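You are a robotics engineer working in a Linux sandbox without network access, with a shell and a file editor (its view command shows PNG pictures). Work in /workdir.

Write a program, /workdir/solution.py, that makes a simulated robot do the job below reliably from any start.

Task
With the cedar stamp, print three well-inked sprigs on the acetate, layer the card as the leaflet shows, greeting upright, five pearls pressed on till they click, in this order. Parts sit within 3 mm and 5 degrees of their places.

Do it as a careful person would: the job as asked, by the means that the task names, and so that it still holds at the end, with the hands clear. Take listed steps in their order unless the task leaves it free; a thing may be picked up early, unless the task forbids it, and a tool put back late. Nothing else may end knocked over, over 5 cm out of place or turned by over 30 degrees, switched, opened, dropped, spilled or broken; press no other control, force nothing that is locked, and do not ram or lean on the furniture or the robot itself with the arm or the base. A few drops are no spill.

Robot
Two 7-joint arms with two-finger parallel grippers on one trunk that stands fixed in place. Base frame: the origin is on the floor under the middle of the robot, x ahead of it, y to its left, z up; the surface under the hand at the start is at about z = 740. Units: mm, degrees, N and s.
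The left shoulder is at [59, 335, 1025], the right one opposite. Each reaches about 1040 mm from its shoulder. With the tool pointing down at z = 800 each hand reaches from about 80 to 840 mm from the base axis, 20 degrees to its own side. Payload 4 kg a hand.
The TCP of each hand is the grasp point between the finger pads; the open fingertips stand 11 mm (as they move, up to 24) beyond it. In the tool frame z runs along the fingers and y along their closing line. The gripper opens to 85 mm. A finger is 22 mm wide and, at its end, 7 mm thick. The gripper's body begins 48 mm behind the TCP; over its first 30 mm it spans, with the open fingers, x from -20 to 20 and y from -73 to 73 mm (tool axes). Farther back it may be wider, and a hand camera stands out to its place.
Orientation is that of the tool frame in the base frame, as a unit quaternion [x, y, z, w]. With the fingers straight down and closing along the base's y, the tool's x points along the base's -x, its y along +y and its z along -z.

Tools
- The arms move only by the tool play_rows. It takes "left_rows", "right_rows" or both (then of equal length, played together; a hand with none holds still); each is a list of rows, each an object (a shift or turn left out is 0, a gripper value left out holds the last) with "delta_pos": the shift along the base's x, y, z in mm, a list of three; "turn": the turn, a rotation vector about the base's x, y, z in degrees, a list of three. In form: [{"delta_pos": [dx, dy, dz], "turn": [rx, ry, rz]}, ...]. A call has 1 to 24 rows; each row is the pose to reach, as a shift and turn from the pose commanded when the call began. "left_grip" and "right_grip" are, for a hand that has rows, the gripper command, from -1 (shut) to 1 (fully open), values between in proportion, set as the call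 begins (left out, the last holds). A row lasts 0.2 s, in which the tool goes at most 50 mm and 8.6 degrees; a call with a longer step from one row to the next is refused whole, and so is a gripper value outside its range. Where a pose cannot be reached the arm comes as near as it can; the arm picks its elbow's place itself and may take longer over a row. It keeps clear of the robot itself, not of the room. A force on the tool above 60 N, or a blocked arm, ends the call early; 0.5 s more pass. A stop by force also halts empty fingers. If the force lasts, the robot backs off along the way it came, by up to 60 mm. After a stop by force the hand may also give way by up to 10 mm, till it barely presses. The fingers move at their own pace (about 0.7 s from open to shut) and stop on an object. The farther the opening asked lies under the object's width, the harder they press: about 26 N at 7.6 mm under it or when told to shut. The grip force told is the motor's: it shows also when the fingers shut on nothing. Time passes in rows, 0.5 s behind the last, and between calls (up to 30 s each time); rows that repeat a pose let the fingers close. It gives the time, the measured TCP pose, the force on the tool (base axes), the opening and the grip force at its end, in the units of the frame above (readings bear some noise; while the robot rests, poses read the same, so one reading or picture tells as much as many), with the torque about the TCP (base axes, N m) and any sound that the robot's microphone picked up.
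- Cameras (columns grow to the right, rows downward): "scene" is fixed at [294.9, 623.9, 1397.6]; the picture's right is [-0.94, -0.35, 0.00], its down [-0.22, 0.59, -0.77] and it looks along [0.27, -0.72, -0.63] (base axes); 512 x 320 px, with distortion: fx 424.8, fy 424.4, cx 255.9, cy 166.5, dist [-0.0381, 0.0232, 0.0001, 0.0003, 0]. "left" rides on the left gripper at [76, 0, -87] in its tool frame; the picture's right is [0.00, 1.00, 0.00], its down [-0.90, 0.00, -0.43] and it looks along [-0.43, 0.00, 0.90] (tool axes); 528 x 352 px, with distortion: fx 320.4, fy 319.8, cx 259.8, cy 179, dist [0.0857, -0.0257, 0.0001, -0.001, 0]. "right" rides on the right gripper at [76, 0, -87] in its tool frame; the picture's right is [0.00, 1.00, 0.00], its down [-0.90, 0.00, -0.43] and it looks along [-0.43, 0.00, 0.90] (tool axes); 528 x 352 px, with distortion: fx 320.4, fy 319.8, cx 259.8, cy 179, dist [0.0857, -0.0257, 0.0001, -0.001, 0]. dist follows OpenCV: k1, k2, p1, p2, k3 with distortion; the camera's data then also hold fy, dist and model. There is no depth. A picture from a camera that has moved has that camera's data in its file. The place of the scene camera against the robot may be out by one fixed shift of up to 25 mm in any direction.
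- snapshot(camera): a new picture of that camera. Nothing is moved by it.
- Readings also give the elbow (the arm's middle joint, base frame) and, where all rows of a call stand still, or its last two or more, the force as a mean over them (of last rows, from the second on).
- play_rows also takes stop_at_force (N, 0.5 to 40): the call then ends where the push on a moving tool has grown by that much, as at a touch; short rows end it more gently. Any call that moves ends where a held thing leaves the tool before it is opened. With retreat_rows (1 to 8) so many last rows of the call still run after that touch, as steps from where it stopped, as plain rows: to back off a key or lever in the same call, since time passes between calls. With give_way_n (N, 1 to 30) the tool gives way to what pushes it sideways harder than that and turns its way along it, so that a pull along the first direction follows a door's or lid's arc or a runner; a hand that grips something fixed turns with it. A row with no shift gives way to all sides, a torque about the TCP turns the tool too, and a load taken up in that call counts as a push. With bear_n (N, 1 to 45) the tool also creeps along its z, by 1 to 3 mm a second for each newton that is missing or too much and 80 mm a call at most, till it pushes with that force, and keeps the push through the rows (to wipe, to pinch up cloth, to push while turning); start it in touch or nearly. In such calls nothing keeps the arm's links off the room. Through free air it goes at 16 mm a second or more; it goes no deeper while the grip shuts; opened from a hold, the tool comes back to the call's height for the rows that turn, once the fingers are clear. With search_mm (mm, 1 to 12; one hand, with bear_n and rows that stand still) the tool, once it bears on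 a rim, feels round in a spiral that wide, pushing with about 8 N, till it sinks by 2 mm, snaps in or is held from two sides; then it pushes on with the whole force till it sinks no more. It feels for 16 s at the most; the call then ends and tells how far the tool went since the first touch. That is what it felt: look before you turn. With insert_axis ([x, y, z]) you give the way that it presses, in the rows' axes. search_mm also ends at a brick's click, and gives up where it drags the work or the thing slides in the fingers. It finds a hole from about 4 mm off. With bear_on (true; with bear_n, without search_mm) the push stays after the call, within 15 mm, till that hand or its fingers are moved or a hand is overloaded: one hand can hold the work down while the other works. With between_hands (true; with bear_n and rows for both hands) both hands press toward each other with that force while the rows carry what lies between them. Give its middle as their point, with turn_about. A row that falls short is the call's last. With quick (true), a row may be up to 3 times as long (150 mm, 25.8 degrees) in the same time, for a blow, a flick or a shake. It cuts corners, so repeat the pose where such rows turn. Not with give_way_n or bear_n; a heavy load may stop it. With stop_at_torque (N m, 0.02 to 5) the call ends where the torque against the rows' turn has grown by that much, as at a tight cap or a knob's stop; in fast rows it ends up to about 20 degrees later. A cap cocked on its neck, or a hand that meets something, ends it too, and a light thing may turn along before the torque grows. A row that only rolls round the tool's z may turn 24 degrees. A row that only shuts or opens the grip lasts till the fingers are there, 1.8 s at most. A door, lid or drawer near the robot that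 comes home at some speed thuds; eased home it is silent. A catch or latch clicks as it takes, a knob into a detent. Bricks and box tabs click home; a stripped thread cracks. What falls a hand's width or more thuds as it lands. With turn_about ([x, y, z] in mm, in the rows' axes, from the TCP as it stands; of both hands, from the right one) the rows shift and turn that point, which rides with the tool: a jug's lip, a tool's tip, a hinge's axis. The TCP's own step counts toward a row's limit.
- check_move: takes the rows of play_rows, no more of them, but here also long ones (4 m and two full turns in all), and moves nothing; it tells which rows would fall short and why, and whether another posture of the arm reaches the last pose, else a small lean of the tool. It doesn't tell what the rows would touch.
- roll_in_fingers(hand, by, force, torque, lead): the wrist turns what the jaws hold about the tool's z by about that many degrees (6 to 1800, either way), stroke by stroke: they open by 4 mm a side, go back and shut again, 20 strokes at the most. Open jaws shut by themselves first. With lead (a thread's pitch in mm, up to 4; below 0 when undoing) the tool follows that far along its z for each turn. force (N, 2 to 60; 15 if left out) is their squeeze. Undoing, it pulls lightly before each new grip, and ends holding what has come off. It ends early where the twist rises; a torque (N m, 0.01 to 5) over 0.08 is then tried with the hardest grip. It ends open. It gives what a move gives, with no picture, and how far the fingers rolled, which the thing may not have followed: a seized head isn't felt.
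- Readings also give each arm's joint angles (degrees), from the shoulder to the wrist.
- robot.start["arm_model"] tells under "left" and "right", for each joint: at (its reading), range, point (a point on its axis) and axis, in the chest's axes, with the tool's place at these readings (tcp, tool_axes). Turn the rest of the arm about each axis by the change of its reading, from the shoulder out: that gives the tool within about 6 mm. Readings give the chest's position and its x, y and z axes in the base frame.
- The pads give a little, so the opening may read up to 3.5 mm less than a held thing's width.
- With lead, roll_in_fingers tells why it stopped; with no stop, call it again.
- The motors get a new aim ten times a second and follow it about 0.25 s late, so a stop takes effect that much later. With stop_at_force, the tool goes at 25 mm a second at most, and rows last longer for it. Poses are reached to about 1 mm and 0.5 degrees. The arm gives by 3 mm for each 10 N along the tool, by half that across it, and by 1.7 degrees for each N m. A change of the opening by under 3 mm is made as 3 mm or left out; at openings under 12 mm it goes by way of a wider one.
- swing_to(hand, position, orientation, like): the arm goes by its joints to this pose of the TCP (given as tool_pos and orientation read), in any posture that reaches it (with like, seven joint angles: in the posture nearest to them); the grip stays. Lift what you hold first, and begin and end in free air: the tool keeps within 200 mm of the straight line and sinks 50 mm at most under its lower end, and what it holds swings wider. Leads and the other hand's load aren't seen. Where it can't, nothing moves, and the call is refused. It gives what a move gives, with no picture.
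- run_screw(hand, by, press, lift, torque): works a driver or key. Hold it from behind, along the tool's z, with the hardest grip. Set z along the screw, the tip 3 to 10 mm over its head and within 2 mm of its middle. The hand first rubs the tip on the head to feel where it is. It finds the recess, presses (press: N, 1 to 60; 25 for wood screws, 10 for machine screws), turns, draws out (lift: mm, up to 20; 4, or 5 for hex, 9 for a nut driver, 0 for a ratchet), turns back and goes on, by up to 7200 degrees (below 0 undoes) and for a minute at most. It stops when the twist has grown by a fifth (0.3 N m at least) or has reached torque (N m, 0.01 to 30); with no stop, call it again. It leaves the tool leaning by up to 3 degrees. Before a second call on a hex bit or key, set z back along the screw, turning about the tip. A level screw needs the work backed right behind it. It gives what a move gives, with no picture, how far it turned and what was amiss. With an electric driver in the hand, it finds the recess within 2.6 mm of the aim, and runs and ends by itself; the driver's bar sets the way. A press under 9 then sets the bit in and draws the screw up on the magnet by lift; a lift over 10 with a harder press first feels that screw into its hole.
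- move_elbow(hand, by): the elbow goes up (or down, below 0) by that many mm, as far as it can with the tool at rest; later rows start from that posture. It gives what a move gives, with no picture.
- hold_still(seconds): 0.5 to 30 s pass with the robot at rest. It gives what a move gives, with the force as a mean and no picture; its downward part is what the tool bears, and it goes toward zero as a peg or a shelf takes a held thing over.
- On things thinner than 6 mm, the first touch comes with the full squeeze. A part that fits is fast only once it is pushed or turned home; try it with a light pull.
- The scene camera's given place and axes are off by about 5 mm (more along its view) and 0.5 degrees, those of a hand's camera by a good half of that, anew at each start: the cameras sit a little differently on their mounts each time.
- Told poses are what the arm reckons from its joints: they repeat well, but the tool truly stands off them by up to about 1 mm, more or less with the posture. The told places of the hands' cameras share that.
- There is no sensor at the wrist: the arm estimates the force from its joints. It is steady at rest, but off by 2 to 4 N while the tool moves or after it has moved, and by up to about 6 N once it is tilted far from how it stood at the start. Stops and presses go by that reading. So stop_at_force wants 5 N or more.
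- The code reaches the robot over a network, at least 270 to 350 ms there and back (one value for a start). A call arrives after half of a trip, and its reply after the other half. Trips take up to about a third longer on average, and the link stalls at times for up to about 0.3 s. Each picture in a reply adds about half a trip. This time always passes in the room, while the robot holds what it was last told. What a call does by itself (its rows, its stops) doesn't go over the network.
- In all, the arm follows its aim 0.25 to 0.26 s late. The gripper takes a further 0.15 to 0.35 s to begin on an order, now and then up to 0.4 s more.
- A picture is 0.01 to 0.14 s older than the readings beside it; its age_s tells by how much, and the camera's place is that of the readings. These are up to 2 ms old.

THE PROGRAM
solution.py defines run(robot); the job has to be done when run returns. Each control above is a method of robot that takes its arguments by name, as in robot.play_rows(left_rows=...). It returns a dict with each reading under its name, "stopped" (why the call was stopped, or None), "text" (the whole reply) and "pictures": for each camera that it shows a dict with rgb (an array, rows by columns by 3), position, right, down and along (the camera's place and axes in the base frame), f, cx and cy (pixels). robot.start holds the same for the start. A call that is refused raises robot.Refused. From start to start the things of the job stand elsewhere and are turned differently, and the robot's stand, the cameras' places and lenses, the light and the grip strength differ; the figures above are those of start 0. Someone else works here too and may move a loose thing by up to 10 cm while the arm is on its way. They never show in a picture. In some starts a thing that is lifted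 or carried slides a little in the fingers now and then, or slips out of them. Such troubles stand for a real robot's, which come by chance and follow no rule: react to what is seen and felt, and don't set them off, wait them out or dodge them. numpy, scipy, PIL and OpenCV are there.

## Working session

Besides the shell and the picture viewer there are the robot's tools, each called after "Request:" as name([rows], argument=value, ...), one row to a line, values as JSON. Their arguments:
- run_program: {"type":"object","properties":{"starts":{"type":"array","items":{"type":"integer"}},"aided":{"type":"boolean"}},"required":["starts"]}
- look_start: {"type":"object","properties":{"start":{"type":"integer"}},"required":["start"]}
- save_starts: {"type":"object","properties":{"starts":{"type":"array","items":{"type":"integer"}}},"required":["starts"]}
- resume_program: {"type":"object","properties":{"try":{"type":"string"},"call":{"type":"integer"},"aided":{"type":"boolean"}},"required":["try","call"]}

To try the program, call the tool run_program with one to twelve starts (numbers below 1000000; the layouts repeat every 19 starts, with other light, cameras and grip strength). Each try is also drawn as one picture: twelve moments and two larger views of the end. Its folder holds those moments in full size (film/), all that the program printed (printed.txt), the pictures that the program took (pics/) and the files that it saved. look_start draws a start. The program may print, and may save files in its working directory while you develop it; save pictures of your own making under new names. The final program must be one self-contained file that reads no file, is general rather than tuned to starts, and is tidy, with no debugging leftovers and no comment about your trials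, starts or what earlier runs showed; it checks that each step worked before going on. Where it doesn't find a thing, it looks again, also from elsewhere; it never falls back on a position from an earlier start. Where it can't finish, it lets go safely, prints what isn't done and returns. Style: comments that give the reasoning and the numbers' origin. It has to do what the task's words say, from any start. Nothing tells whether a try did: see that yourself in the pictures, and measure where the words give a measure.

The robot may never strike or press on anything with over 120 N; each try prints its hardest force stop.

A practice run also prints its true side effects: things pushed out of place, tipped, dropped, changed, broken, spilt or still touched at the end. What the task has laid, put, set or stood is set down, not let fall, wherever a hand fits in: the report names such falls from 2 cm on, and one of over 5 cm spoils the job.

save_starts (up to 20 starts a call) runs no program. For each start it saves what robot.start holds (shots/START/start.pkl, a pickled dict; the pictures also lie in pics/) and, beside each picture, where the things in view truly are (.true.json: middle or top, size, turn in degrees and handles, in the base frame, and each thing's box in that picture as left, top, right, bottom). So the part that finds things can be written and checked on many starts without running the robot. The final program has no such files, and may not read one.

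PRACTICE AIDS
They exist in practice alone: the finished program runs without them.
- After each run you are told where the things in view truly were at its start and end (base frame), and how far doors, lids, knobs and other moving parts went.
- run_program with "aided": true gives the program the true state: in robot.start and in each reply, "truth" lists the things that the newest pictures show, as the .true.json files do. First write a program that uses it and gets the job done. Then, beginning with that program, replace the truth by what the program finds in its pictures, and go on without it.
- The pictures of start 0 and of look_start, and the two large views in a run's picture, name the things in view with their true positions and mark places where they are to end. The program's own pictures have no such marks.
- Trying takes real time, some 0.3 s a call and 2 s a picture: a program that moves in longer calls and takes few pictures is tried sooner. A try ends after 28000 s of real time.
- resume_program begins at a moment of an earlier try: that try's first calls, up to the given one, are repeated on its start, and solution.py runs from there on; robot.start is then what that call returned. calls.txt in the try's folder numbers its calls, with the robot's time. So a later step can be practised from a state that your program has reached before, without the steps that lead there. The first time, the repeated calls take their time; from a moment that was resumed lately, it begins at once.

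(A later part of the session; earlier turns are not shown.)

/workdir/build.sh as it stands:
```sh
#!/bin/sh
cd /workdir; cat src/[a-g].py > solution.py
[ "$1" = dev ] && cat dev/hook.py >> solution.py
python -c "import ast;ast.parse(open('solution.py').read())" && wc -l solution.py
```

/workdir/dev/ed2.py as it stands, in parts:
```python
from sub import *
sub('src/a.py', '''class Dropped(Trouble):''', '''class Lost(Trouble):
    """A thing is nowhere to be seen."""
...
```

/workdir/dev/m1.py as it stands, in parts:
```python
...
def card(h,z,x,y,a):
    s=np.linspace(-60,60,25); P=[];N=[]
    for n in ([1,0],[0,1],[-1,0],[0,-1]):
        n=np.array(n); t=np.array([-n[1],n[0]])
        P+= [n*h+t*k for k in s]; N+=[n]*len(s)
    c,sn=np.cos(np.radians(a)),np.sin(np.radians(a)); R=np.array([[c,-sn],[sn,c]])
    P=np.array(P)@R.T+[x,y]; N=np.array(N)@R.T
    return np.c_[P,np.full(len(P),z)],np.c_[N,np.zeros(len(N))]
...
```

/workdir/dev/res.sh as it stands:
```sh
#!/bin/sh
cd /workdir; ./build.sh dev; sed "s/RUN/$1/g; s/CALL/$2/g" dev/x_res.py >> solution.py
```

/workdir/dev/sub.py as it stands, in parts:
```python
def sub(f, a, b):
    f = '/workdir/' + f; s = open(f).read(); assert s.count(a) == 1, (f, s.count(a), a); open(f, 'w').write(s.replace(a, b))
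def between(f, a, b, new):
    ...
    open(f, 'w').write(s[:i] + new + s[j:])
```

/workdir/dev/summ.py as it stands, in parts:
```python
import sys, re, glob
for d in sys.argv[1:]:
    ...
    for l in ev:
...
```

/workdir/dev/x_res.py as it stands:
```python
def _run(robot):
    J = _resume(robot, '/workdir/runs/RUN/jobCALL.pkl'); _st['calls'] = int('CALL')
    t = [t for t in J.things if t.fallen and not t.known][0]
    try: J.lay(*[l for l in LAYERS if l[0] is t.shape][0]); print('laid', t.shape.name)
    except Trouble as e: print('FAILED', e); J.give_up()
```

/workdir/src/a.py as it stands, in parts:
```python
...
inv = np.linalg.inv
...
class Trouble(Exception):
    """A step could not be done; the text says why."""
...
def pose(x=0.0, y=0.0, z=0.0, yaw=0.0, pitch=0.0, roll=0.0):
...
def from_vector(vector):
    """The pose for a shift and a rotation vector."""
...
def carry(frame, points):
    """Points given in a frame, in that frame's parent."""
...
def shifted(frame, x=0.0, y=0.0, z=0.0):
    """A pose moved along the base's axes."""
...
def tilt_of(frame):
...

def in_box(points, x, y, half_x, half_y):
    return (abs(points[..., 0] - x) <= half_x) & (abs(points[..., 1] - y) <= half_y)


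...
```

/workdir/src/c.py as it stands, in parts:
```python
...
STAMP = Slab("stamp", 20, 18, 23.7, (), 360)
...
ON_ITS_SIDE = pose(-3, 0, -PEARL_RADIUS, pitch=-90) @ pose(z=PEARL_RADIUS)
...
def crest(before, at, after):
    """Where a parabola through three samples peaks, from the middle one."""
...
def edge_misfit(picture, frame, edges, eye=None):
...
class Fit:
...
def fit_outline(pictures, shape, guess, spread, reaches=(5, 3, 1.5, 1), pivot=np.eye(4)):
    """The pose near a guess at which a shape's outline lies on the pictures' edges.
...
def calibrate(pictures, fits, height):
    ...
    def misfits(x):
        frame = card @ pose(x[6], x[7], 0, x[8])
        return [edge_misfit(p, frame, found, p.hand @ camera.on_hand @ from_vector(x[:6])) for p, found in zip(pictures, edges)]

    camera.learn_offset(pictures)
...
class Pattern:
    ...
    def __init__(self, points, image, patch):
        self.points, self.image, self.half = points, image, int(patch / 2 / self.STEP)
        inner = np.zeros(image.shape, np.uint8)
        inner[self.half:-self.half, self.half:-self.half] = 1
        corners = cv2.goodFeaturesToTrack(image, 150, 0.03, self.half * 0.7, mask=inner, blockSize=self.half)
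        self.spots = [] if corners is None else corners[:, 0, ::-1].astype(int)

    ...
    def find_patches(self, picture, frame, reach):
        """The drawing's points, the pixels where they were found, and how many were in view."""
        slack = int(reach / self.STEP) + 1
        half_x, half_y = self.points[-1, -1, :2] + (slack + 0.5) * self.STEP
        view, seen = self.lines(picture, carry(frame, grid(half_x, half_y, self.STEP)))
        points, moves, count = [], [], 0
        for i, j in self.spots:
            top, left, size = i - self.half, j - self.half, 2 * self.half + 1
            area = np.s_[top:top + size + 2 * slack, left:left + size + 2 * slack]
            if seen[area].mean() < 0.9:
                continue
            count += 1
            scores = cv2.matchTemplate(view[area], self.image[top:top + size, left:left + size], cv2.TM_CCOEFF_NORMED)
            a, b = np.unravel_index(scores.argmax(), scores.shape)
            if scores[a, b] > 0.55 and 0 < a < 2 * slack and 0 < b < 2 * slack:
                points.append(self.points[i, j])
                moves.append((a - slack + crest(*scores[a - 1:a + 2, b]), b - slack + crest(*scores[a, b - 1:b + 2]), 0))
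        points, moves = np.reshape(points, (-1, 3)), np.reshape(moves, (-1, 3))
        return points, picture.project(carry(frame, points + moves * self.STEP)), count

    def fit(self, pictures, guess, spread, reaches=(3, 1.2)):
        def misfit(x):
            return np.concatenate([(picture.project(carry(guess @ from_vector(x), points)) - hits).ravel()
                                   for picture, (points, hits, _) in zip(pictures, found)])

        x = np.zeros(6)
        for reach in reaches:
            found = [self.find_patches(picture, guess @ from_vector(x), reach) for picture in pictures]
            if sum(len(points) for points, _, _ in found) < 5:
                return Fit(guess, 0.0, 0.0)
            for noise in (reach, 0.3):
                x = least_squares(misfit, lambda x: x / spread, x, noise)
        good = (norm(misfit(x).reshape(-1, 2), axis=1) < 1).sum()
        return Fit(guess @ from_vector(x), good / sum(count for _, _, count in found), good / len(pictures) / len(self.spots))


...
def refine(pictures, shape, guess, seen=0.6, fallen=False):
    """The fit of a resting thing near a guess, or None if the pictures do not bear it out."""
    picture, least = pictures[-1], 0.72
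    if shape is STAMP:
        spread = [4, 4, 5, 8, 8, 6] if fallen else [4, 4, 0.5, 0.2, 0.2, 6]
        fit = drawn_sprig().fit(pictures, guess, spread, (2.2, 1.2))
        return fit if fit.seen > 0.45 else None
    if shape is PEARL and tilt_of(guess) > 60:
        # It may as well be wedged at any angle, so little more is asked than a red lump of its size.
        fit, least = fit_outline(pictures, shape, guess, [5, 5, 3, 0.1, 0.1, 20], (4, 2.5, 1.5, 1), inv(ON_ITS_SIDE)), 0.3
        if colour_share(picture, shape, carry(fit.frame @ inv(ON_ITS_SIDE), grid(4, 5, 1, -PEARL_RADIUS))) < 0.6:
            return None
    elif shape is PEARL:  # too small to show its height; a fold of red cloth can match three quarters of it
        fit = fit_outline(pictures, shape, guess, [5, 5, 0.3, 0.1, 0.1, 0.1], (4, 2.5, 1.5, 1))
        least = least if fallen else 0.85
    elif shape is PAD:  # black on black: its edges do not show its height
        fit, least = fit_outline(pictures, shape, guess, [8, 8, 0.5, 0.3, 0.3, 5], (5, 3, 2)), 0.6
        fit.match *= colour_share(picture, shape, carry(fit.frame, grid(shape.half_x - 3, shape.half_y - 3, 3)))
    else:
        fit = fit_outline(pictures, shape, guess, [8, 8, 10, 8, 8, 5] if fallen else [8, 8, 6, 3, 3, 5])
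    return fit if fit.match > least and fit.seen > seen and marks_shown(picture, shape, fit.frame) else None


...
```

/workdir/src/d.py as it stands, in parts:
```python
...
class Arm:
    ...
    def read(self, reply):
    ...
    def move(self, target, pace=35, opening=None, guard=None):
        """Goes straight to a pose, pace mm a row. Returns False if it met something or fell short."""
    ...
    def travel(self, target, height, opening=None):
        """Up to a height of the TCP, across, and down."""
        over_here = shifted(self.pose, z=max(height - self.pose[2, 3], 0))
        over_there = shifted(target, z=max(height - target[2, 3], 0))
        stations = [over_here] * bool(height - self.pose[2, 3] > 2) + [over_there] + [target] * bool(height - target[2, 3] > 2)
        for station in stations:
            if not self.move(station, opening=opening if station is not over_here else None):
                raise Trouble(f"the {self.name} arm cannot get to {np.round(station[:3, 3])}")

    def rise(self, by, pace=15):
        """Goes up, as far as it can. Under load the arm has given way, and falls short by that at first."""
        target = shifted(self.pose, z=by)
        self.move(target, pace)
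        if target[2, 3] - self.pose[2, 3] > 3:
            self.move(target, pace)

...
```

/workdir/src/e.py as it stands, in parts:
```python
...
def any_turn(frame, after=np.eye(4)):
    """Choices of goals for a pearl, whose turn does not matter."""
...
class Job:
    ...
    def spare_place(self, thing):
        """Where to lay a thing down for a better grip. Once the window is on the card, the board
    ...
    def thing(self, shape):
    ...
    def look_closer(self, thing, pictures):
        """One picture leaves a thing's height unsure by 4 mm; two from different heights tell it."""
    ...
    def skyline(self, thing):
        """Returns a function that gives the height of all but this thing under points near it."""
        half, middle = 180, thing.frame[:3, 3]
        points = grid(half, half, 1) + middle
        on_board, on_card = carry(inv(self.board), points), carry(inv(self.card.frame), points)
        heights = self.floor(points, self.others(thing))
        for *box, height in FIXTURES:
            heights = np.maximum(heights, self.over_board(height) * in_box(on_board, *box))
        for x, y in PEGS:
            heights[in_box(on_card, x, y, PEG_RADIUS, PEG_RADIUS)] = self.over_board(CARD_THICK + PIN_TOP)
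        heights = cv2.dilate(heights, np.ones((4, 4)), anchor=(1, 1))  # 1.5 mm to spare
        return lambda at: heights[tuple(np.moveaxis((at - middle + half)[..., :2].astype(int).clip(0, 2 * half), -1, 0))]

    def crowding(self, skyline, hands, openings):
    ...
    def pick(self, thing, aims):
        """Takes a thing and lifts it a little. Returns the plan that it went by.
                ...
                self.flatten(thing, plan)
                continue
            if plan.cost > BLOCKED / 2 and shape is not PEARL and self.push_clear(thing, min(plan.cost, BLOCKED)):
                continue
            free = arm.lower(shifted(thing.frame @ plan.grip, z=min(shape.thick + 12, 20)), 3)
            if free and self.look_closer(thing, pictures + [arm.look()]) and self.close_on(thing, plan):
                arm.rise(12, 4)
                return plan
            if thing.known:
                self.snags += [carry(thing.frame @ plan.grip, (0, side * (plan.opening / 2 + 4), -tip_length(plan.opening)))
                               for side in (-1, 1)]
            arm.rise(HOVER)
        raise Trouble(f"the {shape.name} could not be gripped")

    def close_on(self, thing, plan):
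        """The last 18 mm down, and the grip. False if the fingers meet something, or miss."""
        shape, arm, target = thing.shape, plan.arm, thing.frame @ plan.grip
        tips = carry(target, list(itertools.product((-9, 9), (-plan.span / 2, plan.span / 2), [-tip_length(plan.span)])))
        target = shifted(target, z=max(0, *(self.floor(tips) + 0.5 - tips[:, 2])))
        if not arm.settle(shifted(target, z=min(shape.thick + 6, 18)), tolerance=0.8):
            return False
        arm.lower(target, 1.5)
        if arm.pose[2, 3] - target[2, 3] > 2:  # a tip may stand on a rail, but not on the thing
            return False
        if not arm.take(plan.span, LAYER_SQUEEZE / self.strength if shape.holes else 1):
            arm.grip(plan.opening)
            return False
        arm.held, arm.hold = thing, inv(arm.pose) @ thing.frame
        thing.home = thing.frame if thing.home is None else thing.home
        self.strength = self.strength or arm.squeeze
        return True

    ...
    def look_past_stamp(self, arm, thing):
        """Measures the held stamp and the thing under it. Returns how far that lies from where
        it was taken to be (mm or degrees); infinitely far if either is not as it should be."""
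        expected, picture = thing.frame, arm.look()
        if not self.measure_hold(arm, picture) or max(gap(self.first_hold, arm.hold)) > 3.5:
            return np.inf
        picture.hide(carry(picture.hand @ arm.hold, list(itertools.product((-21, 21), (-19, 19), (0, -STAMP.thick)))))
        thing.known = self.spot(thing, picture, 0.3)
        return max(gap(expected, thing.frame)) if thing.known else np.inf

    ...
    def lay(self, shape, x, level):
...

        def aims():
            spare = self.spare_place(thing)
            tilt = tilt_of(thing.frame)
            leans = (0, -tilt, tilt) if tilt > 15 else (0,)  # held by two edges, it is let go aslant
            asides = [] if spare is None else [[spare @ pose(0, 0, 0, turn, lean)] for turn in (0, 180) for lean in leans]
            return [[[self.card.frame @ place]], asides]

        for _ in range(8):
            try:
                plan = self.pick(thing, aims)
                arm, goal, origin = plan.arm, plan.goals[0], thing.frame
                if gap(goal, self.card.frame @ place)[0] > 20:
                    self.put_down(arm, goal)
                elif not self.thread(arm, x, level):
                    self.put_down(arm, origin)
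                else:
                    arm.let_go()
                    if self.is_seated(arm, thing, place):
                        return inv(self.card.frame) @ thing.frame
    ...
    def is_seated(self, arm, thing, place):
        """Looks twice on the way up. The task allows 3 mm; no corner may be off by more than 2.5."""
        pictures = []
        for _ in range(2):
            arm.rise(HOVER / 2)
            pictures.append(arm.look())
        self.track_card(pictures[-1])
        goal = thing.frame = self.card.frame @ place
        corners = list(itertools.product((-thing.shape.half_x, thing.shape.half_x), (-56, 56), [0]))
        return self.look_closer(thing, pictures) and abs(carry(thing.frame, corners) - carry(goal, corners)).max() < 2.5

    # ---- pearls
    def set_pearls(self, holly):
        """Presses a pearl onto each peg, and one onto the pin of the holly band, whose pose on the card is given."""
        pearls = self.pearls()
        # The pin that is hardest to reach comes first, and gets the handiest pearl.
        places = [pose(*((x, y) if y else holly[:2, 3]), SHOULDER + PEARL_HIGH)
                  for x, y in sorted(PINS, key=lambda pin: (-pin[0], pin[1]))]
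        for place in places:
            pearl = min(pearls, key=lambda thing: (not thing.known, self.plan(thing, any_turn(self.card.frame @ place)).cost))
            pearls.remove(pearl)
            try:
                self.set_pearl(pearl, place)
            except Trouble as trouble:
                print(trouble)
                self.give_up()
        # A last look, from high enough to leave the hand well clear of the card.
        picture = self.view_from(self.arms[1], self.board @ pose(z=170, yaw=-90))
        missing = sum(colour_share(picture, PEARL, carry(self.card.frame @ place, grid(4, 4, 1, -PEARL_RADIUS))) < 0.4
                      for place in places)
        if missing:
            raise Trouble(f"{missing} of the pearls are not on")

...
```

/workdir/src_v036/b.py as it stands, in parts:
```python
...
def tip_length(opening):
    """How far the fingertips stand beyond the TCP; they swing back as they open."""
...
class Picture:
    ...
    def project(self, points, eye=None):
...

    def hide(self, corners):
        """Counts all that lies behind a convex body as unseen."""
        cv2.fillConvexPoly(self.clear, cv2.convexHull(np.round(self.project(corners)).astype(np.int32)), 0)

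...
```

```bash
cd /workdir && cut -c1-190 runs/043_start3/dev.log | grep -v "look [0-9]" | head -70; dev/res.sh 036_start6 0071
```

```text
[73 t162]   . r 1  [672.3, 54.6, 846.8] F [-1.9, -0.7, 0.9] w 47.2 0.1 J7 64.4 
[74 t164]   . r 5 {'right_grip': 1.0} [618.4, -50.2, 925.6] F [-1.1, 0.7, 0.4] w 85.0 0.0 J7 65.7 
[75 t164] spot green band True [692.32   3.06 761.16  -2.37  47.74  -0.15] m0.33 s0.65 TRUE [691.0, 2.0, 759.0] y-2.0 t46 z[746.0, 771.0]
[75 t164] search SEARCHED green band
[76 t171]   . r 4 {'right_grip': -0.1353238272581373} [690.7, -20.5, 825.9] F [-1.6, 0.7, 0.6] w 37.1 0.1 J7 67.0 
[77 t171] spot green band True [693.01   2.03 759.34  -1.88  47.56   0.27] m0.98 s0.96 TRUE [691.0, 2.0, 759.0] y-2.0 t46 z[746.0, 771.0]
[78 t173]   . r 1 {'right_grip': -1.0} [681.8, -20.0, 832.4] F [-1.6, 1.6, -0.6] w 0.0 32.1 J7 67.2 
[79 t178]   . r 22 {'stop_at_force': 6} [681.3, -20.4, 788.6] F [-2.9, 0.0, 0.3] w 0.0 32.0 J7 67.7 
[80 t180]   . r 7 {'stop_at_force': 6} [681.4, -20.4, 778.7] F [-3.3, -1.0, 5.2] w 0.0 32.1 J7 67.8 
[81 t182]   . r 4  [681.2, -21.2, 831.0] F [-1.0, 1.2, -0.4] w 0.0 32.2 J7 66.9 
[82 t183]   . r 1  [681.4, -21.4, 844.9] F [-0.9, -0.3, -0.2] w 0.0 32.0 J7 66.6 
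[83 t185]   . r 4 {'right_grip': 1.0} [618.6, -50.9, 925.8] F [-1.6, 1.4, -0.4] w 84.7 0.1 J7 65.5 
[84 t185] spot green band True [693.62   3.47 757.24  -4.63   6.45   0.19] m0.78 s0.61 TRUE [695.0, 2.0, 752.0] y-5.0 t12 z[746.0, 758.0]
[84 t185] search SEARCHED green band
[85 t191]   . r 4 {'right_grip': -0.0117647058823529} [693.9, -22.8, 832.2] F [-2.0, 1.5, -1.7] w 42.3 0.0 J7 68.9 
[86 t191] spot green band True [695.41   1.52 753.99  -4.57  10.59   1.34] m0.97 s1.00 TRUE [695.0, 2.0, 752.0] y-5.0 t12 z[746.0, 758.0]
[87 t195]   . r 15 {'stop_at_force': 6} [696.9, -24.8, 788.9] F [-2.2, -0.7, -0.9] w 42.3 0.1 J7 69.1 
[88 t195] look_closer green band True [695.76   1.79 753.62  -4.65  12.14   0.36] m0.88 s1.00 TRUE [695.0, 2.0, 752.0] y-5.0 t12 z[746.0, 758.0]
[89 t197]   . r 2 {'stop_at_force': 6} [698.5, -24.8, 786.2] F [-2.4, 0.2, 0.9] w 42.3 0.0 J7 67.6 
[90 t198]   . r 1 {'stop_at_force': 6} [697.6, -25.6, 784.4] F [-1.0, 1.7, 0.4] w 42.3 0.1 J7 66.9 
[91 t200]   . r 7 {'stop_at_force': 6} [697.8, -24.8, 774.8] F [-1.8, 0.8, 1.2] w 42.3 0.0 J7 67.9 
[92 t202]   . r 1 {'right_grip': -0.39117647058823535} [697.8, -24.8, 774.9] F [-1.2, 1.1, 0.2] w 30.1 16.2 J7 67.9 
[92 t202] close_on => True
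[93 t203]   . r 3  [698.0, -24.6, 786.7] F [-0.9, 0.0, 0.2] w 30.1 16.9 J7 67.4 
[93 t203] pick green band right cost 5.7 open 42.0 hold [-18.95   0.34 -28.37  90.05   0.05 -16.43] sq 16.9 goal [ 738.34 -140.09  758.58   -0.06    0.      0.  ]
[94 t204]   . r 1  [697.1, -24.7, 820.5] F [-1.4, 0.4, -0.7] w 30.1 16.3 J7 66.0 
[95 t206]   . r 5  [738.2, -166.0, 820.6] F [-2.3, 1.0, -0.1] w 30.1 16.3 J7 87.3 
[96 t207]   . r 1  [739.0, -166.7, 797.0] F [-1.0, 0.9, 1.8] w 30.1 15.8 J7 88.5 
[97 t212]   . r 22 {'stop_at_force': 6} [738.6, -166.8, 781.2] F [-2.2, -0.3, 0.9] w 30.1 16.1 J7 88.7 ["stopped in row 20 (right hand): the force on the tool changed by as much as was asked
[98 t213]   . r 1 {'right_grip': -0.009411764705882342} [737.3, -166.8, 781.0] F [-2.2, -1.0, 0.7] w 42.0 0.1 J7 88.7 
[99 t215]   . r 4  [737.5, -166.5, 836.1] F [-3.4, 0.9, -1.0] w 42.0 0.1 J7 86.9 
[99 t215] put_down PUT DOWN [ 738.34 -140.09  758.58   -0.06    0.      0.  ]
[100 t217]   . r 1 {'right_grip': -0.0117647058823529} [738.4, -146.0, 831.6] F [-3.4, 0.5, 1.0] w 42.0 0.1 J7 82.5 
[101 t217] spot green band True [ 737.84 -140.61  758.7    -0.25    0.21   -0.16] m0.99 s1.00 TRUE [738.0, -141.0, 757.0] y0.0 t0 z[755.0, 760.0]
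[102 t222]   . r 13 {'stop_at_force': 6} [737.2, -144.5, 792.8] F [-1.1, 1.2, -0.3] w 42.0 0.0 J7 83.3 
[103 t222] look_closer green band True [ 737.72 -140.43  758.56   -0.28    0.      0.  ] m0.99 s0.94 TRUE [738.0, -141.0, 757.0] y0.0 t0 z[755.0, 760.0]
[104 t223]   . r 2 {'stop_at_force': 6} [737.9, -145.5, 787.0] F [-2.1, 2.0, 0.5] w 42.0 0.0 J7 83.5 
[105 t226]   . r 8 {'stop_at_force': 6} [738.4, -145.2, 775.7] F [-1.4, 0.7, 0.6] w 42.0 0.1 J7 83.5 
[106 t227]   . r 1 {'right_grip': -0.39117647058823535} [738.4, -145.2, 776.1] F [-1.4, 0.7, 0.8] w 30.1 13.1 J7 83.5 
[106 t227] close_on => True
[107 t229]   . r 3  [737.7, -145.2, 788.3] F [-0.1, 0.3, -0.3] w 30.1 13.5 J7 83.2 
[107 t229] pick green band right cost 2.5 open 42.0 hold [ -0.94  -0.63 -18.16  90.32  -0.24 -12.25] sq 13.5 goal [672.15  59.73 755.8    0.08   0.     0.  ]
[108 t230]   . r 1  [737.4, -145.1, 811.5] F [-1.5, 0.6, 0.1] w 30.1 13.8 J7 82.5 
[109 t232]   . r 7  [673.7, 55.8, 812.7] F [-2.3, 0.3, -0.7] w 30.1 13.2 J7 65.5 
[110 t232] measure_hold green band True [ -0.57  -0.   -18.25  90.25  -0.49 -11.43] m0.96 s0.56 n114 at [673.85  60.18 794.77   0.01] TRUE [674.0, 60.0, 794.0] y0.0 t1 z[791.0, 797.0]
[110 t232] track_card True [620.31  60.21 750.18   0.04   0.     0.  ] m0.87 s0.62 TRUE [620.0, 60.0, 764.0] y0.0 t0 z[746.0, 782.0]
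[111 t234]   . r 2 {'stop_at_force': 6} [672.9, 55.0, 808.4] F [-1.6, -0.1, 0.0] w 30.1 13.3 J7 65.0 
[112 t235]   . r 1 {'stop_at_force': 6} [672.6, 56.2, 807.2] F [-2.0, 0.8, 0.0] w 30.1 13.3 J7 64.7 
[113 t237]   . r 9 {'stop_at_force': 6} [673.0, 55.7, 798.4] F [-3.1, 1.5, -0.9] w 30.1 13.4 J7 65.9 
[114 t240]   . r 9 {'stop_at_force': 6} [673.3, 56.3, 792.8] F [-2.0, 1.3, 0.7] w 30.1 13.7 J7 66.0 
[115 t240] measure_hold green band True [ -0.8    0.04 -18.03  90.18  -0.4  -11.62] m0.86 s0.56 n115 at [673.42  60.64 775.24  -0.07] TRUE [673.0, 60.0, 774.0] y0.0 t1 z[771.0, 777.0]
[115 t240] hangs_level => True
[116 t246]   . r 22 {'stop_at_force': 6} [673.5, 56.2, 775.5] F [-2.0, 0.1, 6.0] w 30.1 13.6 J7 65.9 
[117 t248]   . r 5 {'stop_at_force': 6} [673.3, 56.1, 775.5] F [-1.6, 0.5, 1.1] w 30.1 13.7 J7 66.4 ["stopped in row 5 (right hand): the force on the tool changed by as much as was asked; th
[117 t248] thread => True
[118 t249]   . r 1 {'right_grip': -0.07999999999999996} [673.3, 56.2, 775.3] F [-1.1, 1.1, -0.1] w 39.2 0.1 J7 66.4 
[119 t250]   . r 2  [672.9, 56.8, 802.2] F [-1.6, 3.4, -0.2] w 39.2 0.1 J7 65.8 
[121 t252]   . r 2  [673.1, 56.6, 830.4] F [-1.6, -0.6, 0.3] w 39.2 0.0 J7 65.2 
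[122 t252] track_card True [620.36  60.21 750.19  -0.1   -0.    -0.  ] m0.94 s0.75 TRUE [620.0, 60.0, 764.0] y0.0 t0 z[746.0, 782.0]
[122 t252] look_closer green band True [673.11  60.44 756.27   0.07   0.     0.  ] m0.92 s1.00 TRUE [673.0, 60.0, 753.0] y0.0 t0 z[751.0, 756.0]
[122 t252] is_seated green band True [0.26 0.32 1.08 0.17 0.   0.  ] m0.92 s1.00 TRUE [673.0, 60.0, 753.0] y0.0 t0 z[751.0, 756.0]
[122 t252] END cpu 11.44512608
1816 solution.py
```

Request:
resume_program(try="036_start6", call=71, aided=true)

```text
start 6: the program ran to its end; ended at 318 s after 81 calls; force stops 0; side effects: none; picture: runs/044_start6/film.png
truly, at the start (base frame, mm): cedar stamp middle [670.0, 265.0, 758.0], turned -90.0 degrees; framed acetate window middle [540.0, 210.0, 750.0], turned -90.0 degrees; red ribbon band middle [660.0, -190.0, 757.0], turned -90.0 degrees; green spacer band middle [738.0, -190.0, 757.0], turned -90.0 degrees; gold card frame middle [540.0, -190.0, 757.0], turned -90.0 degrees; cream greeting band middle [495.0, 10.0, 757.0], turned -90.0 degrees; white holly band middle [742.0, 10.0, 761.0], turned -90.0 degrees; large red pearl middle [740.0, 140.0, 754.0], turned -90.0 degrees; large red pearl middle [675.0, 140.0, 754.0], turned -90.0 degrees; large red pearl middle [740.0, 198.0, 754.0], turned -90.0 degrees; large red pearl middle [675.0, 198.0, 754.0], turned -90.0 degrees; large red pearl middle [740.0, 256.0, 754.0], turned -90.0 degrees; music paper card back middle [620.0, 10.0, 764.0], turned -90.0 degrees; card project board middle [620.0, 10.0, 755.0], turned -90.0 degrees; green ink pad middle [565.0, 390.0, 748.0], turned -90.0 degrees
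truly, at the end (base frame, mm): cedar stamp middle [670.0, 265.0, 758.0], turned -89.0 degrees; framed acetate window middle [540.0, 210.0, 750.0], turned -90.0 degrees; red ribbon band middle [660.0, -190.0, 757.0], turned -90.0 degrees; green spacer band middle [671.0, 9.0, 753.0], turned -90.0 degrees; cream greeting band middle [495.0, 10.0, 757.0], turned -90.0 degrees; white holly band middle [742.0, 10.0, 761.0], turned -90.0 degrees; large red pearl middle [740.0, 140.0, 754.0], turned -90.0 degrees; large red pearl middle [675.0, 140.0, 754.0], turned -90.0 degrees; large red pearl middle [740.0, 198.0, 754.0], turned -90.0 degrees; large red pearl middle [675.0, 198.0, 754.0], turned -90.0 degrees; large red pearl middle [740.0, 256.0, 754.0], turned -90.0 degrees; card project board middle [620.0, 10.0, 755.0], turned -90.0 degrees; music paper card back middle [619.0, 10.0, 764.0], turned -90.0 degrees; card leaflet middle [924.0, -6.0, 873.0], turned -91.0 degrees
the green band slipped out of the fingers
laid green band
```

```bash
cd /workdir && python dev/summ.py 044; awk 'length>120 {print FILENAME":"FNR": "length}' src/*.py; cp -r src src_v044
```

```text
== 044_start6 [152 t317] END cpu 11.662589063 picks 3 holds 2 tracks 2 searches 3 ['the green band slipped out of the fingers', 'laid green band']
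   [75 t160] search SEARCHED green band
   [90 t202] search SEARCHED green band
   [124 t269] search SEARCHED green band
   [119 t263]   . r 7  [701.3, -77.1, 812.6] F [1.1, 0.0, -0.1] w 25.7 0.1 J7 72.6 ['stopped in row 5 (right hand): the held thing left the tool; the commanded pose is now the measured one']
src/c.py:259: 128
src/c.py:329: 121
src/c.py:346: 126
src/c.py:443: 122
src/d.py:104: 127
src/e.py:360: 121
src/e.py:450: 124
src/e.py:458: 121
src/e.py:620: 122
src/e.py:728: 126
```

```bash
cd /workdir/dev && cat > ed10.py <<'EOF'
from sub import *
sub('src/c.py', '''        return [edge_misfit(p, frame, found, p.hand @ camera.on_hand @ from_vector(x[:6])) for p, found in zip(pictures, edges)]
''', '''        mount = camera.on_hand @ from_vector(x[:6])
        return [edge_misfit(picture, frame, found, picture.hand @ mount) for picture, found in zip(pictures, edges)]
''')
sub('src/c.py', '''                moves.append((a - slack + crest(*scores[a - 1:a + 2, b]), b - slack + crest(*scores[a, b - 1:b + 2]), 0))
''', '''                peak = a + crest(*scores[a - 1:a + 2, b]), b + crest(*scores[a, b - 1:b + 2])
                moves.append((peak[0] - slack, peak[1] - slack, 0))
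''')
sub('src/c.py', '''        return Fit(guess @ from_vector(x), good / sum(count for _, _, count in found), good / len(pictures) / len(self.spots))
''', '''        in_view = sum(count for _, _, count in found)
        return Fit(guess @ from_vector(x), good / in_view, good / len(pictures) / len(self.spots))
''')
sub('src/c.py', '''        fit, least = fit_outline(pictures, shape, guess, [5, 5, 3, 0.1, 0.1, 20], (4, 2.5, 1.5, 1), inv(ON_ITS_SIDE)), 0.3
''', '''        fit = fit_outline(pictures, shape, guess, [5, 5, 3, 0.1, 0.1, 20], (4, 2.5, 1.5, 1), inv(ON_ITS_SIDE))
        least = 0.3
''')
between('src/d.py', '''        over_here = shifted(self.pose, z=max(height''', '''    def rise(''', '''        def go(station, opening):
            if not self.move(station, opening=opening):
                raise Trouble(f"the {self.name} arm cannot get to {np.round(station[:3, 3])}")

        if height - self.pose[2, 3] > 2:
            go(shifted(self.pose, z=height - self.pose[2, 3]), None)
        if height - target[2, 3] > 2:
            go(shifted(target, z=height - target[2, 3]), opening)
        go(target, opening)

''')
sub('src/e.py', '''        return lambda at: heights[tuple(np.moveaxis((at - middle + half)[..., :2].astype(int).clip(0, 2 * half), -1, 0))]
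''', '''
        def under(places):
            cells = (places - middle + half).astype(int).clip(0, 2 * half)
            return heights[cells[..., 0], cells[..., 1]]

        return under
''')
sub('src/e.py', '''            if thing.known:
                self.snags += [carry(thing.frame @ plan.grip, (0, side * (plan.opening / 2 + 4), -tip_length(plan.opening)))
                               for side in (-1, 1)]
''', '''            if thing.known:
                tips = [(0, side * (plan.opening / 2 + 4), -tip_length(plan.opening)) for side in (-1, 1)]
                self.snags.extend(carry(thing.frame @ plan.grip, tips))
''')
sub('src/e.py', '''        tips = carry(target, list(itertools.product((-9, 9), (-plan.span / 2, plan.span / 2), [-tip_length(plan.span)])))
''', '''        tips = carry(target, corners(9, plan.span / 2, -tip_length(plan.span)))
''')
sub('src/e.py', '''carry(picture.hand @ arm.hold, list(itertools.product((-21, 21), (-19, 19), (0, -STAMP.thick)))))''', '''carry(picture.hand @ arm.hold, corners(21, 19, 0, -STAMP.thick)))''')
sub('src/e.py', '''        corners = list(itertools.product((-thing.shape.half_x, thing.shape.half_x), (-56, 56), [0]))
        return self.look_closer(thing, pictures) and abs(carry(thing.frame, corners) - carry(goal, corners)).max() < 2.5
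''', '''        points = corners(thing.shape.half_x, 56, 0)
        return self.look_closer(thing, pictures) and abs(carry(thing.frame, points) - carry(goal, points)).max() < 2.5
''')
sub('src/a.py', '''def in_box(''', '''def corners(half_x, half_y, *heights):
    return list(itertools.product((-half_x, half_x), (-half_y, half_y), heights))


def in_box(''')
sub('src/b.py', '''    def hide(self, corners):
        """Counts all that lies behind a convex body as unseen."""
        cv2.fillConvexPoly(self.clear, cv2.convexHull(np.round(self.project(corners)).astype(np.int32)), 0)''', '''    def hide(self, body):
        """Counts all that lies behind a convex body, given by its corners, as unseen."""
        cv2.fillConvexPoly(self.clear, cv2.convexHull(np.round(self.project(body)).astype(np.int32)), 0)''')
sub('src/c.py', '''        corners = cv2.goodFeaturesToTrack(image, 150, 0.03, self.half * 0.7, mask=inner, blockSize=self.half)
        self.spots = [] if corners is None else corners[:, 0, ::-1].astype(int)''', '''        spots = cv2.goodFeaturesToTrack(image, 150, 0.03, self.half * 0.7, mask=inner, blockSize=self.half)
        self.spots = [] if spots is None else spots[:, 0, ::-1].astype(int)''')
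between('src/e.py', '''            spare = self.spare_place(thing)
            tilt''', '''        for _ in range(8):
            try:
                plan = self.pick(thing, aims)
                arm, goal, origin''', '''            spare, tilt = self.spare_place(thing), tilt_of(thing.frame)
            leans = (0, -tilt, tilt) if tilt > 15 else (0,)  # held by two edges, it is let go aslant
            ways = [] if spare is None else itertools.product((0, 180), leans)
            return [[[self.card.frame @ place]], [[spare @ pose(yaw=yaw, pitch=lean)] for yaw, lean in ways]]

''')
sub('src/e.py', '''            pearl = min(pearls, key=lambda thing: (not thing.known, self.plan(thing, any_turn(self.card.frame @ place)).cost))
''', '''            choices = any_turn(self.card.frame @ place)
            pearl = min(pearls, key=lambda thing: (not thing.known, self.plan(thing, choices).cost))
''')
EOF
python ed10.py; cd ..; awk 'length>120 {print FILENAME":"FNR": "length}' src/*.py; ./build.sh; cat > dev/unused.py <<'EOF'
import ast,re,collections
src=open('/workdir/solution.py').read(); t=ast.parse(src)
names=collections.Counter(re.findall(r'[A-Za-z_]\w*',re.sub(r'#.*','',re.sub(r'""".*?"""','',src,flags=re.S))))
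for n in ast.walk(t):
    if isinstance(n,(ast.FunctionDef,ast.ClassDef)) and names[n.name]<2: print('def',n.name)
    if isinstance(n,ast.Attribute) and isinstance(n.ctx,ast.Store) and names[n.attr]<2: print('attr',n.attr)
    if isinstance(n,ast.FunctionDef):
        st={m.id for m in ast.walk(n) if isinstance(m,ast.Name) and isinstance(m.ctx,ast.Store)}|{a.arg for a in n.args.args}
        ld={m.id for m in ast.walk(n) if isinstance(m,ast.Name) and isinstance(m.ctx,ast.Load)}
        if st-ld-{'_','self'}: print(n.name,st-ld-{'_','self'})
for n in t.body:
    if isinstance(n,ast.Assign):
        for m in ast.walk(n):
            if isinstance(m,ast.Name) and isinstance(m.ctx,ast.Store) and names[m.id]<2: print('const',m.id)
import builtins
defined={m.id for m in ast.walk(t) if isinstance(m,ast.Name) and isinstance(m.ctx,ast.Store)}|{n.name for n in ast.walk(t) if isinstance(n,(ast.FunctionDef,ast.ClassDef))}|{a.arg for a in ast.walk(t) if isinstance(a,ast.arg)}|{(a.asname or a.name) for n in ast.walk(t) if isinstance(n,(ast.Import,ast.ImportFrom)) for a in n.names}|{n.name for n in ast.walk(t) if isinstance(n,ast.ExceptHandler)}|set(dir(builtins))
print('undefined',{m.id for m in ast.walk(t) if isinstance(m,ast.Name)}-defined)
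EOF
python dev/unused.py; ./build.sh dev; cat dev/x_carry.py >> solution.py
```

```text
1728 solution.py
outline {'eye'}
undefined set()
1832 solution.py
```

Request:
run_program(starts=[42,43,44,45,46,47], aided=true)

```text
start 42: the program ran to its end; ended at 646 s after 350 calls; force stops 0; side effects: none; picture: runs/045_start42/film.png
truly, at the start (base frame, mm): cedar stamp middle [670.0, 165.0, 758.0], turned -90.0 degrees; framed acetate window middle [540.0, 110.0, 750.0], turned -90.0 degrees; red ribbon band middle [660.0, -290.0, 757.0], turned -90.0 degrees; green spacer band middle [738.0, -290.0, 757.0], turned -90.0 degrees; gold card frame middle [540.0, -290.0, 757.0], turned -90.0 degrees; cream greeting band middle [495.0, -90.0, 757.0], turned -90.0 degrees; white holly band middle [753.0, -55.0, 761.0], turned 86.0 degrees; large red pearl middle [740.0, 40.0, 754.0], turned -90.0 degrees; large red pearl middle [675.0, 40.0, 754.0], turned -90.0 degrees; large red pearl middle [740.0, 98.0, 754.0], turned -90.0 degrees; large red pearl middle [675.0, 98.0, 754.0], turned -90.0 degrees; large red pearl middle [679.0, 285.0, 748.0], turned -27.0 degrees; green ink pad middle [565.0, 290.0, 748.0], turned -90.0 degrees; music paper card back middle [620.0, -90.0, 764.0], turned -90.0 degrees; card project board middle [620.0, -90.0, 755.0], turned -90.0 degrees
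truly, at the end (base frame, mm): cedar stamp middle [670.0, 165.0, 758.0], turned -89.0 degrees; framed acetate window middle [620.0, -90.0, 760.0], turned -90.0 degrees; red ribbon band middle [573.0, -91.0, 753.0], turned -90.0 degrees; green spacer band middle [673.0, -90.0, 753.0], turned -90.0 degrees; gold card frame middle [621.0, -90.0, 767.0], turned -90.0 degrees; cream greeting band middle [564.0, -91.0, 771.0], turned -90.0 degrees; white holly band middle [676.0, -90.0, 775.0], turned 90.0 degrees; large red pearl middle [740.0, 40.0, 754.0], turned -90.0 degrees; music paper card back middle [620.0, -90.0, 764.0], turned -90.0 degrees; card project board middle [620.0, -90.0, 755.0], turned -90.0 degrees; card leaflet middle [908.0, -90.0, 873.0], turned -90.0 degrees; green ink pad middle [565.0, 290.0, 748.0], turned -90.0 degrees
done: the sprigs
the green band slipped out of the fingers
done: the green band
the red band slipped out of the fingers
done: the red band
the acetate window slipped out of the fingers
done: the acetate window
the gold frame slipped out of the fingers
done: the gold frame
the holly band slipped out of the fingers
done: the holly band
the greeting band slipped out of the fingers
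done: the greeting band
done: the pearls

start 43: the program ran to its end; ended at 736 s after 354 calls; force stops 0; side effects: none; picture: runs/045_start43/film.png
truly, at the start (base frame, mm): cedar stamp middle [670.0, 315.0, 758.0], turned -90.0 degrees; framed acetate window middle [540.0, 260.0, 750.0], turned -90.0 degrees; red ribbon band middle [660.0, -140.0, 757.0], turned -90.0 degrees; green spacer band middle [738.0, -140.0, 757.0], turned -90.0 degrees; gold card frame middle [540.0, -140.0, 757.0], turned -90.0 degrees; cream greeting band middle [495.0, 60.0, 757.0], turned -90.0 degrees; white holly band middle [742.0, 60.0, 761.0], turned -90.0 degrees; large red pearl middle [740.0, 190.0, 754.0], turned -90.0 degrees; large red pearl middle [675.0, 190.0, 754.0], turned -90.0 degrees; large red pearl middle [740.0, 248.0, 754.0], turned -90.0 degrees; large red pearl middle [675.0, 248.0, 754.0], turned -90.0 degrees; large red pearl middle [740.0, 306.0, 754.0], turned -90.0 degrees; green ink pad middle [565.0, 440.0, 748.0], turned -90.0 degrees; music paper card back middle [620.0, 60.0, 764.0], turned -90.0 degrees; card project board middle [620.0, 60.0, 755.0], turned -90.0 degrees; red napkin middle [564.0, -395.0, 757.0], its own corners [[630.0, -298.0, 745.0], [587.0, -364.0, 740.0], [487.0, -490.0, 741.0], [609.0, -383.0, 778.0]], 28% lying open
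truly, at the end (base frame, mm): cedar stamp middle [671.0, 314.0, 758.0], turned -89.0 degrees; framed acetate window middle [621.0, 59.0, 760.0], turned -90.0 degrees; red ribbon band middle [574.0, 59.0, 753.0], turned -90.0 degrees; green spacer band middle [674.0, 59.0, 753.0], turned -90.0 degrees; gold card frame middle [621.0, 59.0, 767.0], turned -90.0 degrees; cream greeting band middle [495.0, 60.0, 757.0], turned -90.0 degrees; white holly band middle [701.0, 60.0, 756.0], turned -90.0 degrees; large red pearl middle [740.0, 190.0, 754.0], turned -90.0 degrees; large red pearl middle [675.0, 190.0, 754.0], turned -90.0 degrees; large red pearl middle [740.0, 248.0, 754.0], turned -90.0 degrees; large red pearl middle [675.0, 248.0, 754.0], turned -90.0 degrees; large red pearl middle [740.0, 306.0, 754.0], turned -90.0 degrees; red napkin middle [564.0, -395.0, 757.0], its own corners [[630.0, -298.0, 745.0], [587.0, -364.0, 740.0], [487.0, -490.0, 741.0], [609.0, -383.0, 778.0]], 28% lying open; green ink pad middle [565.0, 440.0, 748.0], turned -90.0 degrees; folded cream t-shirt middle [773.0, -393.0, 771.0], turned -89.0 degrees; folded cream t-shirt middle [767.0, -388.0, 750.0], turned -91.0 degrees
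done: the sprigs
the green band slipped out of the fingers
done: the green band
the red band slipped out of the fingers
done: the red band
the acetate window slipped out of the fingers
done: the acetate window
the gold frame slipped out of the fingers
done: the gold frame
the holly band slipped out of the fingers
the holly band could not be gripped; not done: the holly band, the greeting band, the pearls

start 44: the program ran to its end; ended at 358 s after 142 calls; force stops 0; side effects: none; picture: runs/045_start44/film.png
truly, at the start (base frame, mm): cedar stamp middle [670.0, 265.0, 758.0], turned -90.0 degrees; framed acetate window middle [540.0, 210.0, 750.0], turned -90.0 degrees; red ribbon band middle [660.0, -190.0, 757.0], turned -90.0 degrees; green spacer band middle [738.0, -190.0, 757.0], turned -90.0 degrees; gold card frame middle [540.0, -190.0, 757.0], turned -90.0 degrees; cream greeting band middle [495.0, 10.0, 757.0], turned -90.0 degrees; white holly band middle [742.0, 10.0, 761.0], turned -90.0 degrees; large red pearl middle [740.0, 140.0, 754.0], turned -90.0 degrees; large red pearl middle [675.0, 140.0, 754.0], turned -90.0 degrees; large red pearl middle [740.0, 198.0, 754.0], turned -90.0 degrees; large red pearl middle [675.0, 198.0, 754.0], turned -90.0 degrees; large red pearl middle [740.0, 256.0, 754.0], turned -90.0 degrees; green ink pad middle [565.0, 390.0, 748.0], turned -90.0 degrees; music paper card back middle [620.0, 10.0, 764.0], turned -90.0 degrees; card project board middle [620.0, 10.0, 755.0], turned -90.0 degrees
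truly, at the end (base frame, mm): cedar stamp middle [670.0, 265.0, 758.0], turned -89.0 degrees; framed acetate window middle [540.0, 210.0, 750.0], turned -90.0 degrees; red ribbon band middle [660.0, -190.0, 757.0], turned -90.0 degrees; green spacer band middle [687.0, -31.0, 764.0], turned -91.0 degrees; gold card frame middle [540.0, -190.0, 757.0], turned -90.0 degrees; white holly band middle [742.0, 10.0, 761.0], turned -90.0 degrees; large red pearl middle [740.0, 140.0, 754.0], turned -90.0 degrees; large red pearl middle [675.0, 140.0, 754.0], turned -90.0 degrees; large red pearl middle [740.0, 198.0, 754.0], turned -90.0 degrees; large red pearl middle [675.0, 198.0, 754.0], turned -90.0 degrees; large red pearl middle [740.0, 256.0, 754.0], turned -90.0 degrees; red napkin middle [564.0, -445.0, 757.0], its own corners [[629.0, -348.0, 745.0], [587.0, -414.0, 740.0], [487.0, -540.0, 741.0], [609.0, -433.0, 778.0]], 28% lying open; green ink pad middle [565.0, 390.0, 748.0], turned -90.0 degrees; folded cream t-shirt middle [773.0, -443.0, 771.0], turned -89.0 degrees; folded cream t-shirt middle [766.0, -438.0, 750.0], turned -91.0 degrees
done: the sprigs
the green band slipped out of the fingers
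the green band is nowhere to be seen; not done: the green band, the red band, the acetate window, the gold frame, the holly band, the greeting band, the pearls

start 45: the program ran to its end; ended at 710 s after 381 calls; force stops 0; side effects: none; picture: runs/045_start45/film.png
truly, at the start (base frame, mm): cedar stamp middle [670.0, 165.0, 758.0], turned -90.0 degrees; framed acetate window middle [540.0, 110.0, 750.0], turned -90.0 degrees; red ribbon band middle [660.0, -290.0, 757.0], turned -90.0 degrees; green spacer band middle [738.0, -290.0, 757.0], turned -90.0 degrees; gold card frame middle [540.0, -290.0, 757.0], turned -90.0 degrees; cream greeting band middle [495.0, -90.0, 757.0], turned -90.0 degrees; white holly band middle [742.0, -90.0, 761.0], turned -90.0 degrees; large red pearl middle [740.0, 40.0, 754.0], turned -90.0 degrees; large red pearl middle [675.0, 40.0, 754.0], turned -90.0 degrees; large red pearl middle [740.0, 98.0, 754.0], turned -90.0 degrees; large red pearl middle [675.0, 98.0, 754.0], turned -90.0 degrees; large red pearl middle [740.0, 156.0, 754.0], turned -90.0 degrees; music paper card back middle [620.0, -90.0, 764.0], turned -90.0 degrees; card project board middle [620.0, -90.0, 755.0], turned -90.0 degrees; green ink pad middle [565.0, 290.0, 748.0], turned -90.0 degrees; red napkin middle [564.0, -545.0, 757.0], its own corners [[629.0, -448.0, 745.0], [587.0, -514.0, 740.0], [487.0, -640.0, 741.0], [609.0, -533.0, 778.0]], 28% lying open
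truly, at the end (base frame, mm): cedar stamp middle [670.0, 164.0, 758.0], turned -89.0 degrees; framed acetate window middle [620.0, -90.0, 760.0], turned -91.0 degrees; red ribbon band middle [573.0, -90.0, 753.0], turned -91.0 degrees; green spacer band middle [672.0, -91.0, 753.0], turned -91.0 degrees; gold card frame middle [621.0, -90.0, 767.0], turned -90.0 degrees; cream greeting band middle [565.0, -90.0, 771.0], turned -90.0 degrees; white holly band middle [676.0, -91.0, 775.0], turned -90.0 degrees; large red pearl middle [740.0, 40.0, 754.0], turned -90.0 degrees; large red pearl middle [675.0, 40.0, 754.0], turned -90.0 degrees; large red pearl middle [740.0, 98.0, 754.0], turned -90.0 degrees; large red pearl middle [675.0, 98.0, 754.0], turned -90.0 degrees; large red pearl middle [740.0, 156.0, 754.0], turned -90.0 degrees; music paper card back middle [620.0, -90.0, 764.0], turned -90.0 degrees; card project board middle [620.0, -90.0, 755.0], turned -90.0 degrees; green ink pad middle [565.0, 290.0, 748.0], turned -90.0 degrees; card leaflet middle [921.0, -16.0, 873.0], turned -91.0 degrees
done: the sprigs
the green band slipped out of the fingers
done: the green band
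the red band slipped out of the fingers
done: the red band
the acetate window slipped out of the fingers
done: the acetate window
the gold frame slipped out of the fingers
done: the gold frame
the holly band slipped out of the fingers
done: the holly band
the greeting band slipped out of the fingers
done: the greeting band
done: the pearls

start 46: the program ran to its end; ended at 1416 s after 503 calls; force stops 0; side effects: none; picture: runs/045_start46/film.png
truly, at the start (base frame, mm): cedar stamp middle [670.0, 265.0, 758.0], turned -90.0 degrees; framed acetate window middle [540.0, 210.0, 750.0], turned -90.0 degrees; red ribbon band middle [660.0, -190.0, 757.0], turned -90.0 degrees; green spacer band middle [738.0, -190.0, 757.0], turned -90.0 degrees; gold card frame middle [540.0, -190.0, 757.0], turned -90.0 degrees; cream greeting band middle [495.0, 10.0, 757.0], turned -90.0 degrees; white holly band middle [742.0, 10.0, 761.0], turned -90.0 degrees; large red pearl middle [740.0, 140.0, 754.0], turned -90.0 degrees; large red pearl middle [675.0, 140.0, 754.0], turned -90.0 degrees; large red pearl middle [740.0, 198.0, 754.0], turned -90.0 degrees; large red pearl middle [675.0, 198.0, 754.0], turned -90.0 degrees; large red pearl middle [693.0, 395.0, 748.0], turned 14.0 degrees; green ink pad middle [565.0, 390.0, 748.0], turned -90.0 degrees; music paper card back middle [620.0, 10.0, 764.0], turned -90.0 degrees; card project board middle [620.0, 10.0, 755.0], turned -90.0 degrees
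truly, at the end (base frame, mm): cedar stamp middle [671.0, 264.0, 758.0], turned -89.0 degrees; framed acetate window middle [621.0, 11.0, 760.0], turned -90.0 degrees; red ribbon band middle [575.0, 11.0, 753.0], turned -90.0 degrees; green spacer band middle [674.0, 10.0, 753.0], turned -90.0 degrees; gold card frame middle [621.0, 10.0, 767.0], turned -90.0 degrees; cream greeting band middle [536.0, 203.0, 748.0], turned -91.0 degrees; white holly band middle [677.0, 10.0, 775.0], turned -90.0 degrees; large red pearl middle [740.0, 140.0, 754.0], turned -90.0 degrees; large red pearl middle [675.0, 140.0, 754.0], turned -90.0 degrees; large red pearl middle [740.0, 198.0, 754.0], turned -90.0 degrees; large red pearl middle [675.0, 198.0, 754.0], turned -90.0 degrees; large red pearl middle [693.0, 395.0, 748.0], turned 14.0 degrees; red napkin middle [564.0, -445.0, 757.0], its own corners [[630.0, -347.0, 745.0], [587.0, -414.0, 740.0], [488.0, -540.0, 741.0], [609.0, -433.0, 778.0]], 28% lying open; green ink pad middle [565.0, 390.0, 748.0], turned -90.0 degrees; folded cream t-shirt middle [773.0, -443.0, 771.0], turned -89.0 degrees; folded cream t-shirt middle [767.0, -437.0, 750.0], turned -91.0 degrees
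done: the sprigs
the green band slipped out of the fingers
done: the green band
the red band slipped out of the fingers
done: the red band
the acetate window slipped out of the fingers
done: the acetate window
the gold frame slipped out of the fingers
done: the gold frame
the holly band slipped out of the fingers
done: the holly band
the greeting band slipped out of the fingers
the right arm cannot get to [541. 246. 784.]; not done: the greeting band, the pearls

start 47: the program ran to its end; ended at 964 s after 506 calls; force stops 0; side effects: none; picture: runs/045_start47/film.png
truly, at the start (base frame, mm): cedar stamp middle [670.0, 165.0, 758.0], turned -90.0 degrees; framed acetate window middle [540.0, 110.0, 750.0], turned -90.0 degrees; red ribbon band middle [660.0, -290.0, 757.0], turned -90.0 degrees; green spacer band middle [738.0, -290.0, 757.0], turned -90.0 degrees; gold card frame middle [540.0, -290.0, 757.0], turned -90.0 degrees; cream greeting band middle [495.0, -90.0, 757.0], turned -90.0 degrees; white holly band middle [742.0, -90.0, 761.0], turned -90.0 degrees; large red pearl middle [740.0, 40.0, 754.0], turned -90.0 degrees; large red pearl middle [675.0, 40.0, 754.0], turned -90.0 degrees; large red pearl middle [665.0, 290.0, 748.0], turned 66.0 degrees; large red pearl middle [675.0, 98.0, 754.0], turned -90.0 degrees; large red pearl middle [740.0, 156.0, 754.0], turned -90.0 degrees; green ink pad middle [565.0, 290.0, 748.0], turned -90.0 degrees; music paper card back middle [620.0, -90.0, 764.0], turned -90.0 degrees; card project board middle [620.0, -90.0, 755.0], turned -90.0 degrees; red napkin middle [564.0, -545.0, 757.0], its own corners [[629.0, -448.0, 745.0], [587.0, -514.0, 740.0], [487.0, -640.0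, 741.0], [609.0, -533.0, 778.0]], 28% lying open
truly, at the end (base frame, mm): cedar stamp middle [670.0, 164.0, 758.0], turned -89.0 degrees; framed acetate window middle [621.0, -92.0, 760.0], turned -90.0 degrees; red ribbon band middle [574.0, -91.0, 753.0], turned -90.0 degrees; green spacer band middle [674.0, -92.0, 753.0], turned -90.0 degrees; gold card frame middle [622.0, -91.0, 767.0], turned -90.0 degrees; cream greeting band middle [565.0, -91.0, 771.0], turned -90.0 degrees; white holly band middle [678.0, -91.0, 775.0], turned -90.0 degrees; large red pearl middle [740.0, 40.0, 754.0], turned -90.0 degrees; large red pearl middle [675.0, 40.0, 754.0], turned -90.0 degrees; large red pearl middle [665.0, 290.0, 748.0], turned 66.0 degrees; large red pearl middle [675.0, 98.0, 754.0], turned -90.0 degrees; large red pearl middle [740.0, 156.0, 754.0], turned -90.0 degrees; music paper card back middle [621.0, -91.0, 764.0], turned -90.0 degrees; card project board middle [620.0, -90.0, 755.0], turned -90.0 degrees; card leaflet middle [916.0, -109.0, 873.0], turned -90.0 degrees; green ink pad middle [565.0, 290.0, 748.0], turned -90.0 degrees
done: the sprigs
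the green band slipped out of the fingers
done: the green band
the red band slipped out of the fingers
done: the red band
the acetate window slipped out of the fingers
the acetate window slipped out of the fingers
done: the acetate window
the gold frame slipped out of the fingers
done: the gold frame
the holly band slipped out of the fingers
done: the holly band
the greeting band slipped out of the fingers
done: the greeting band
done: the pearls
```

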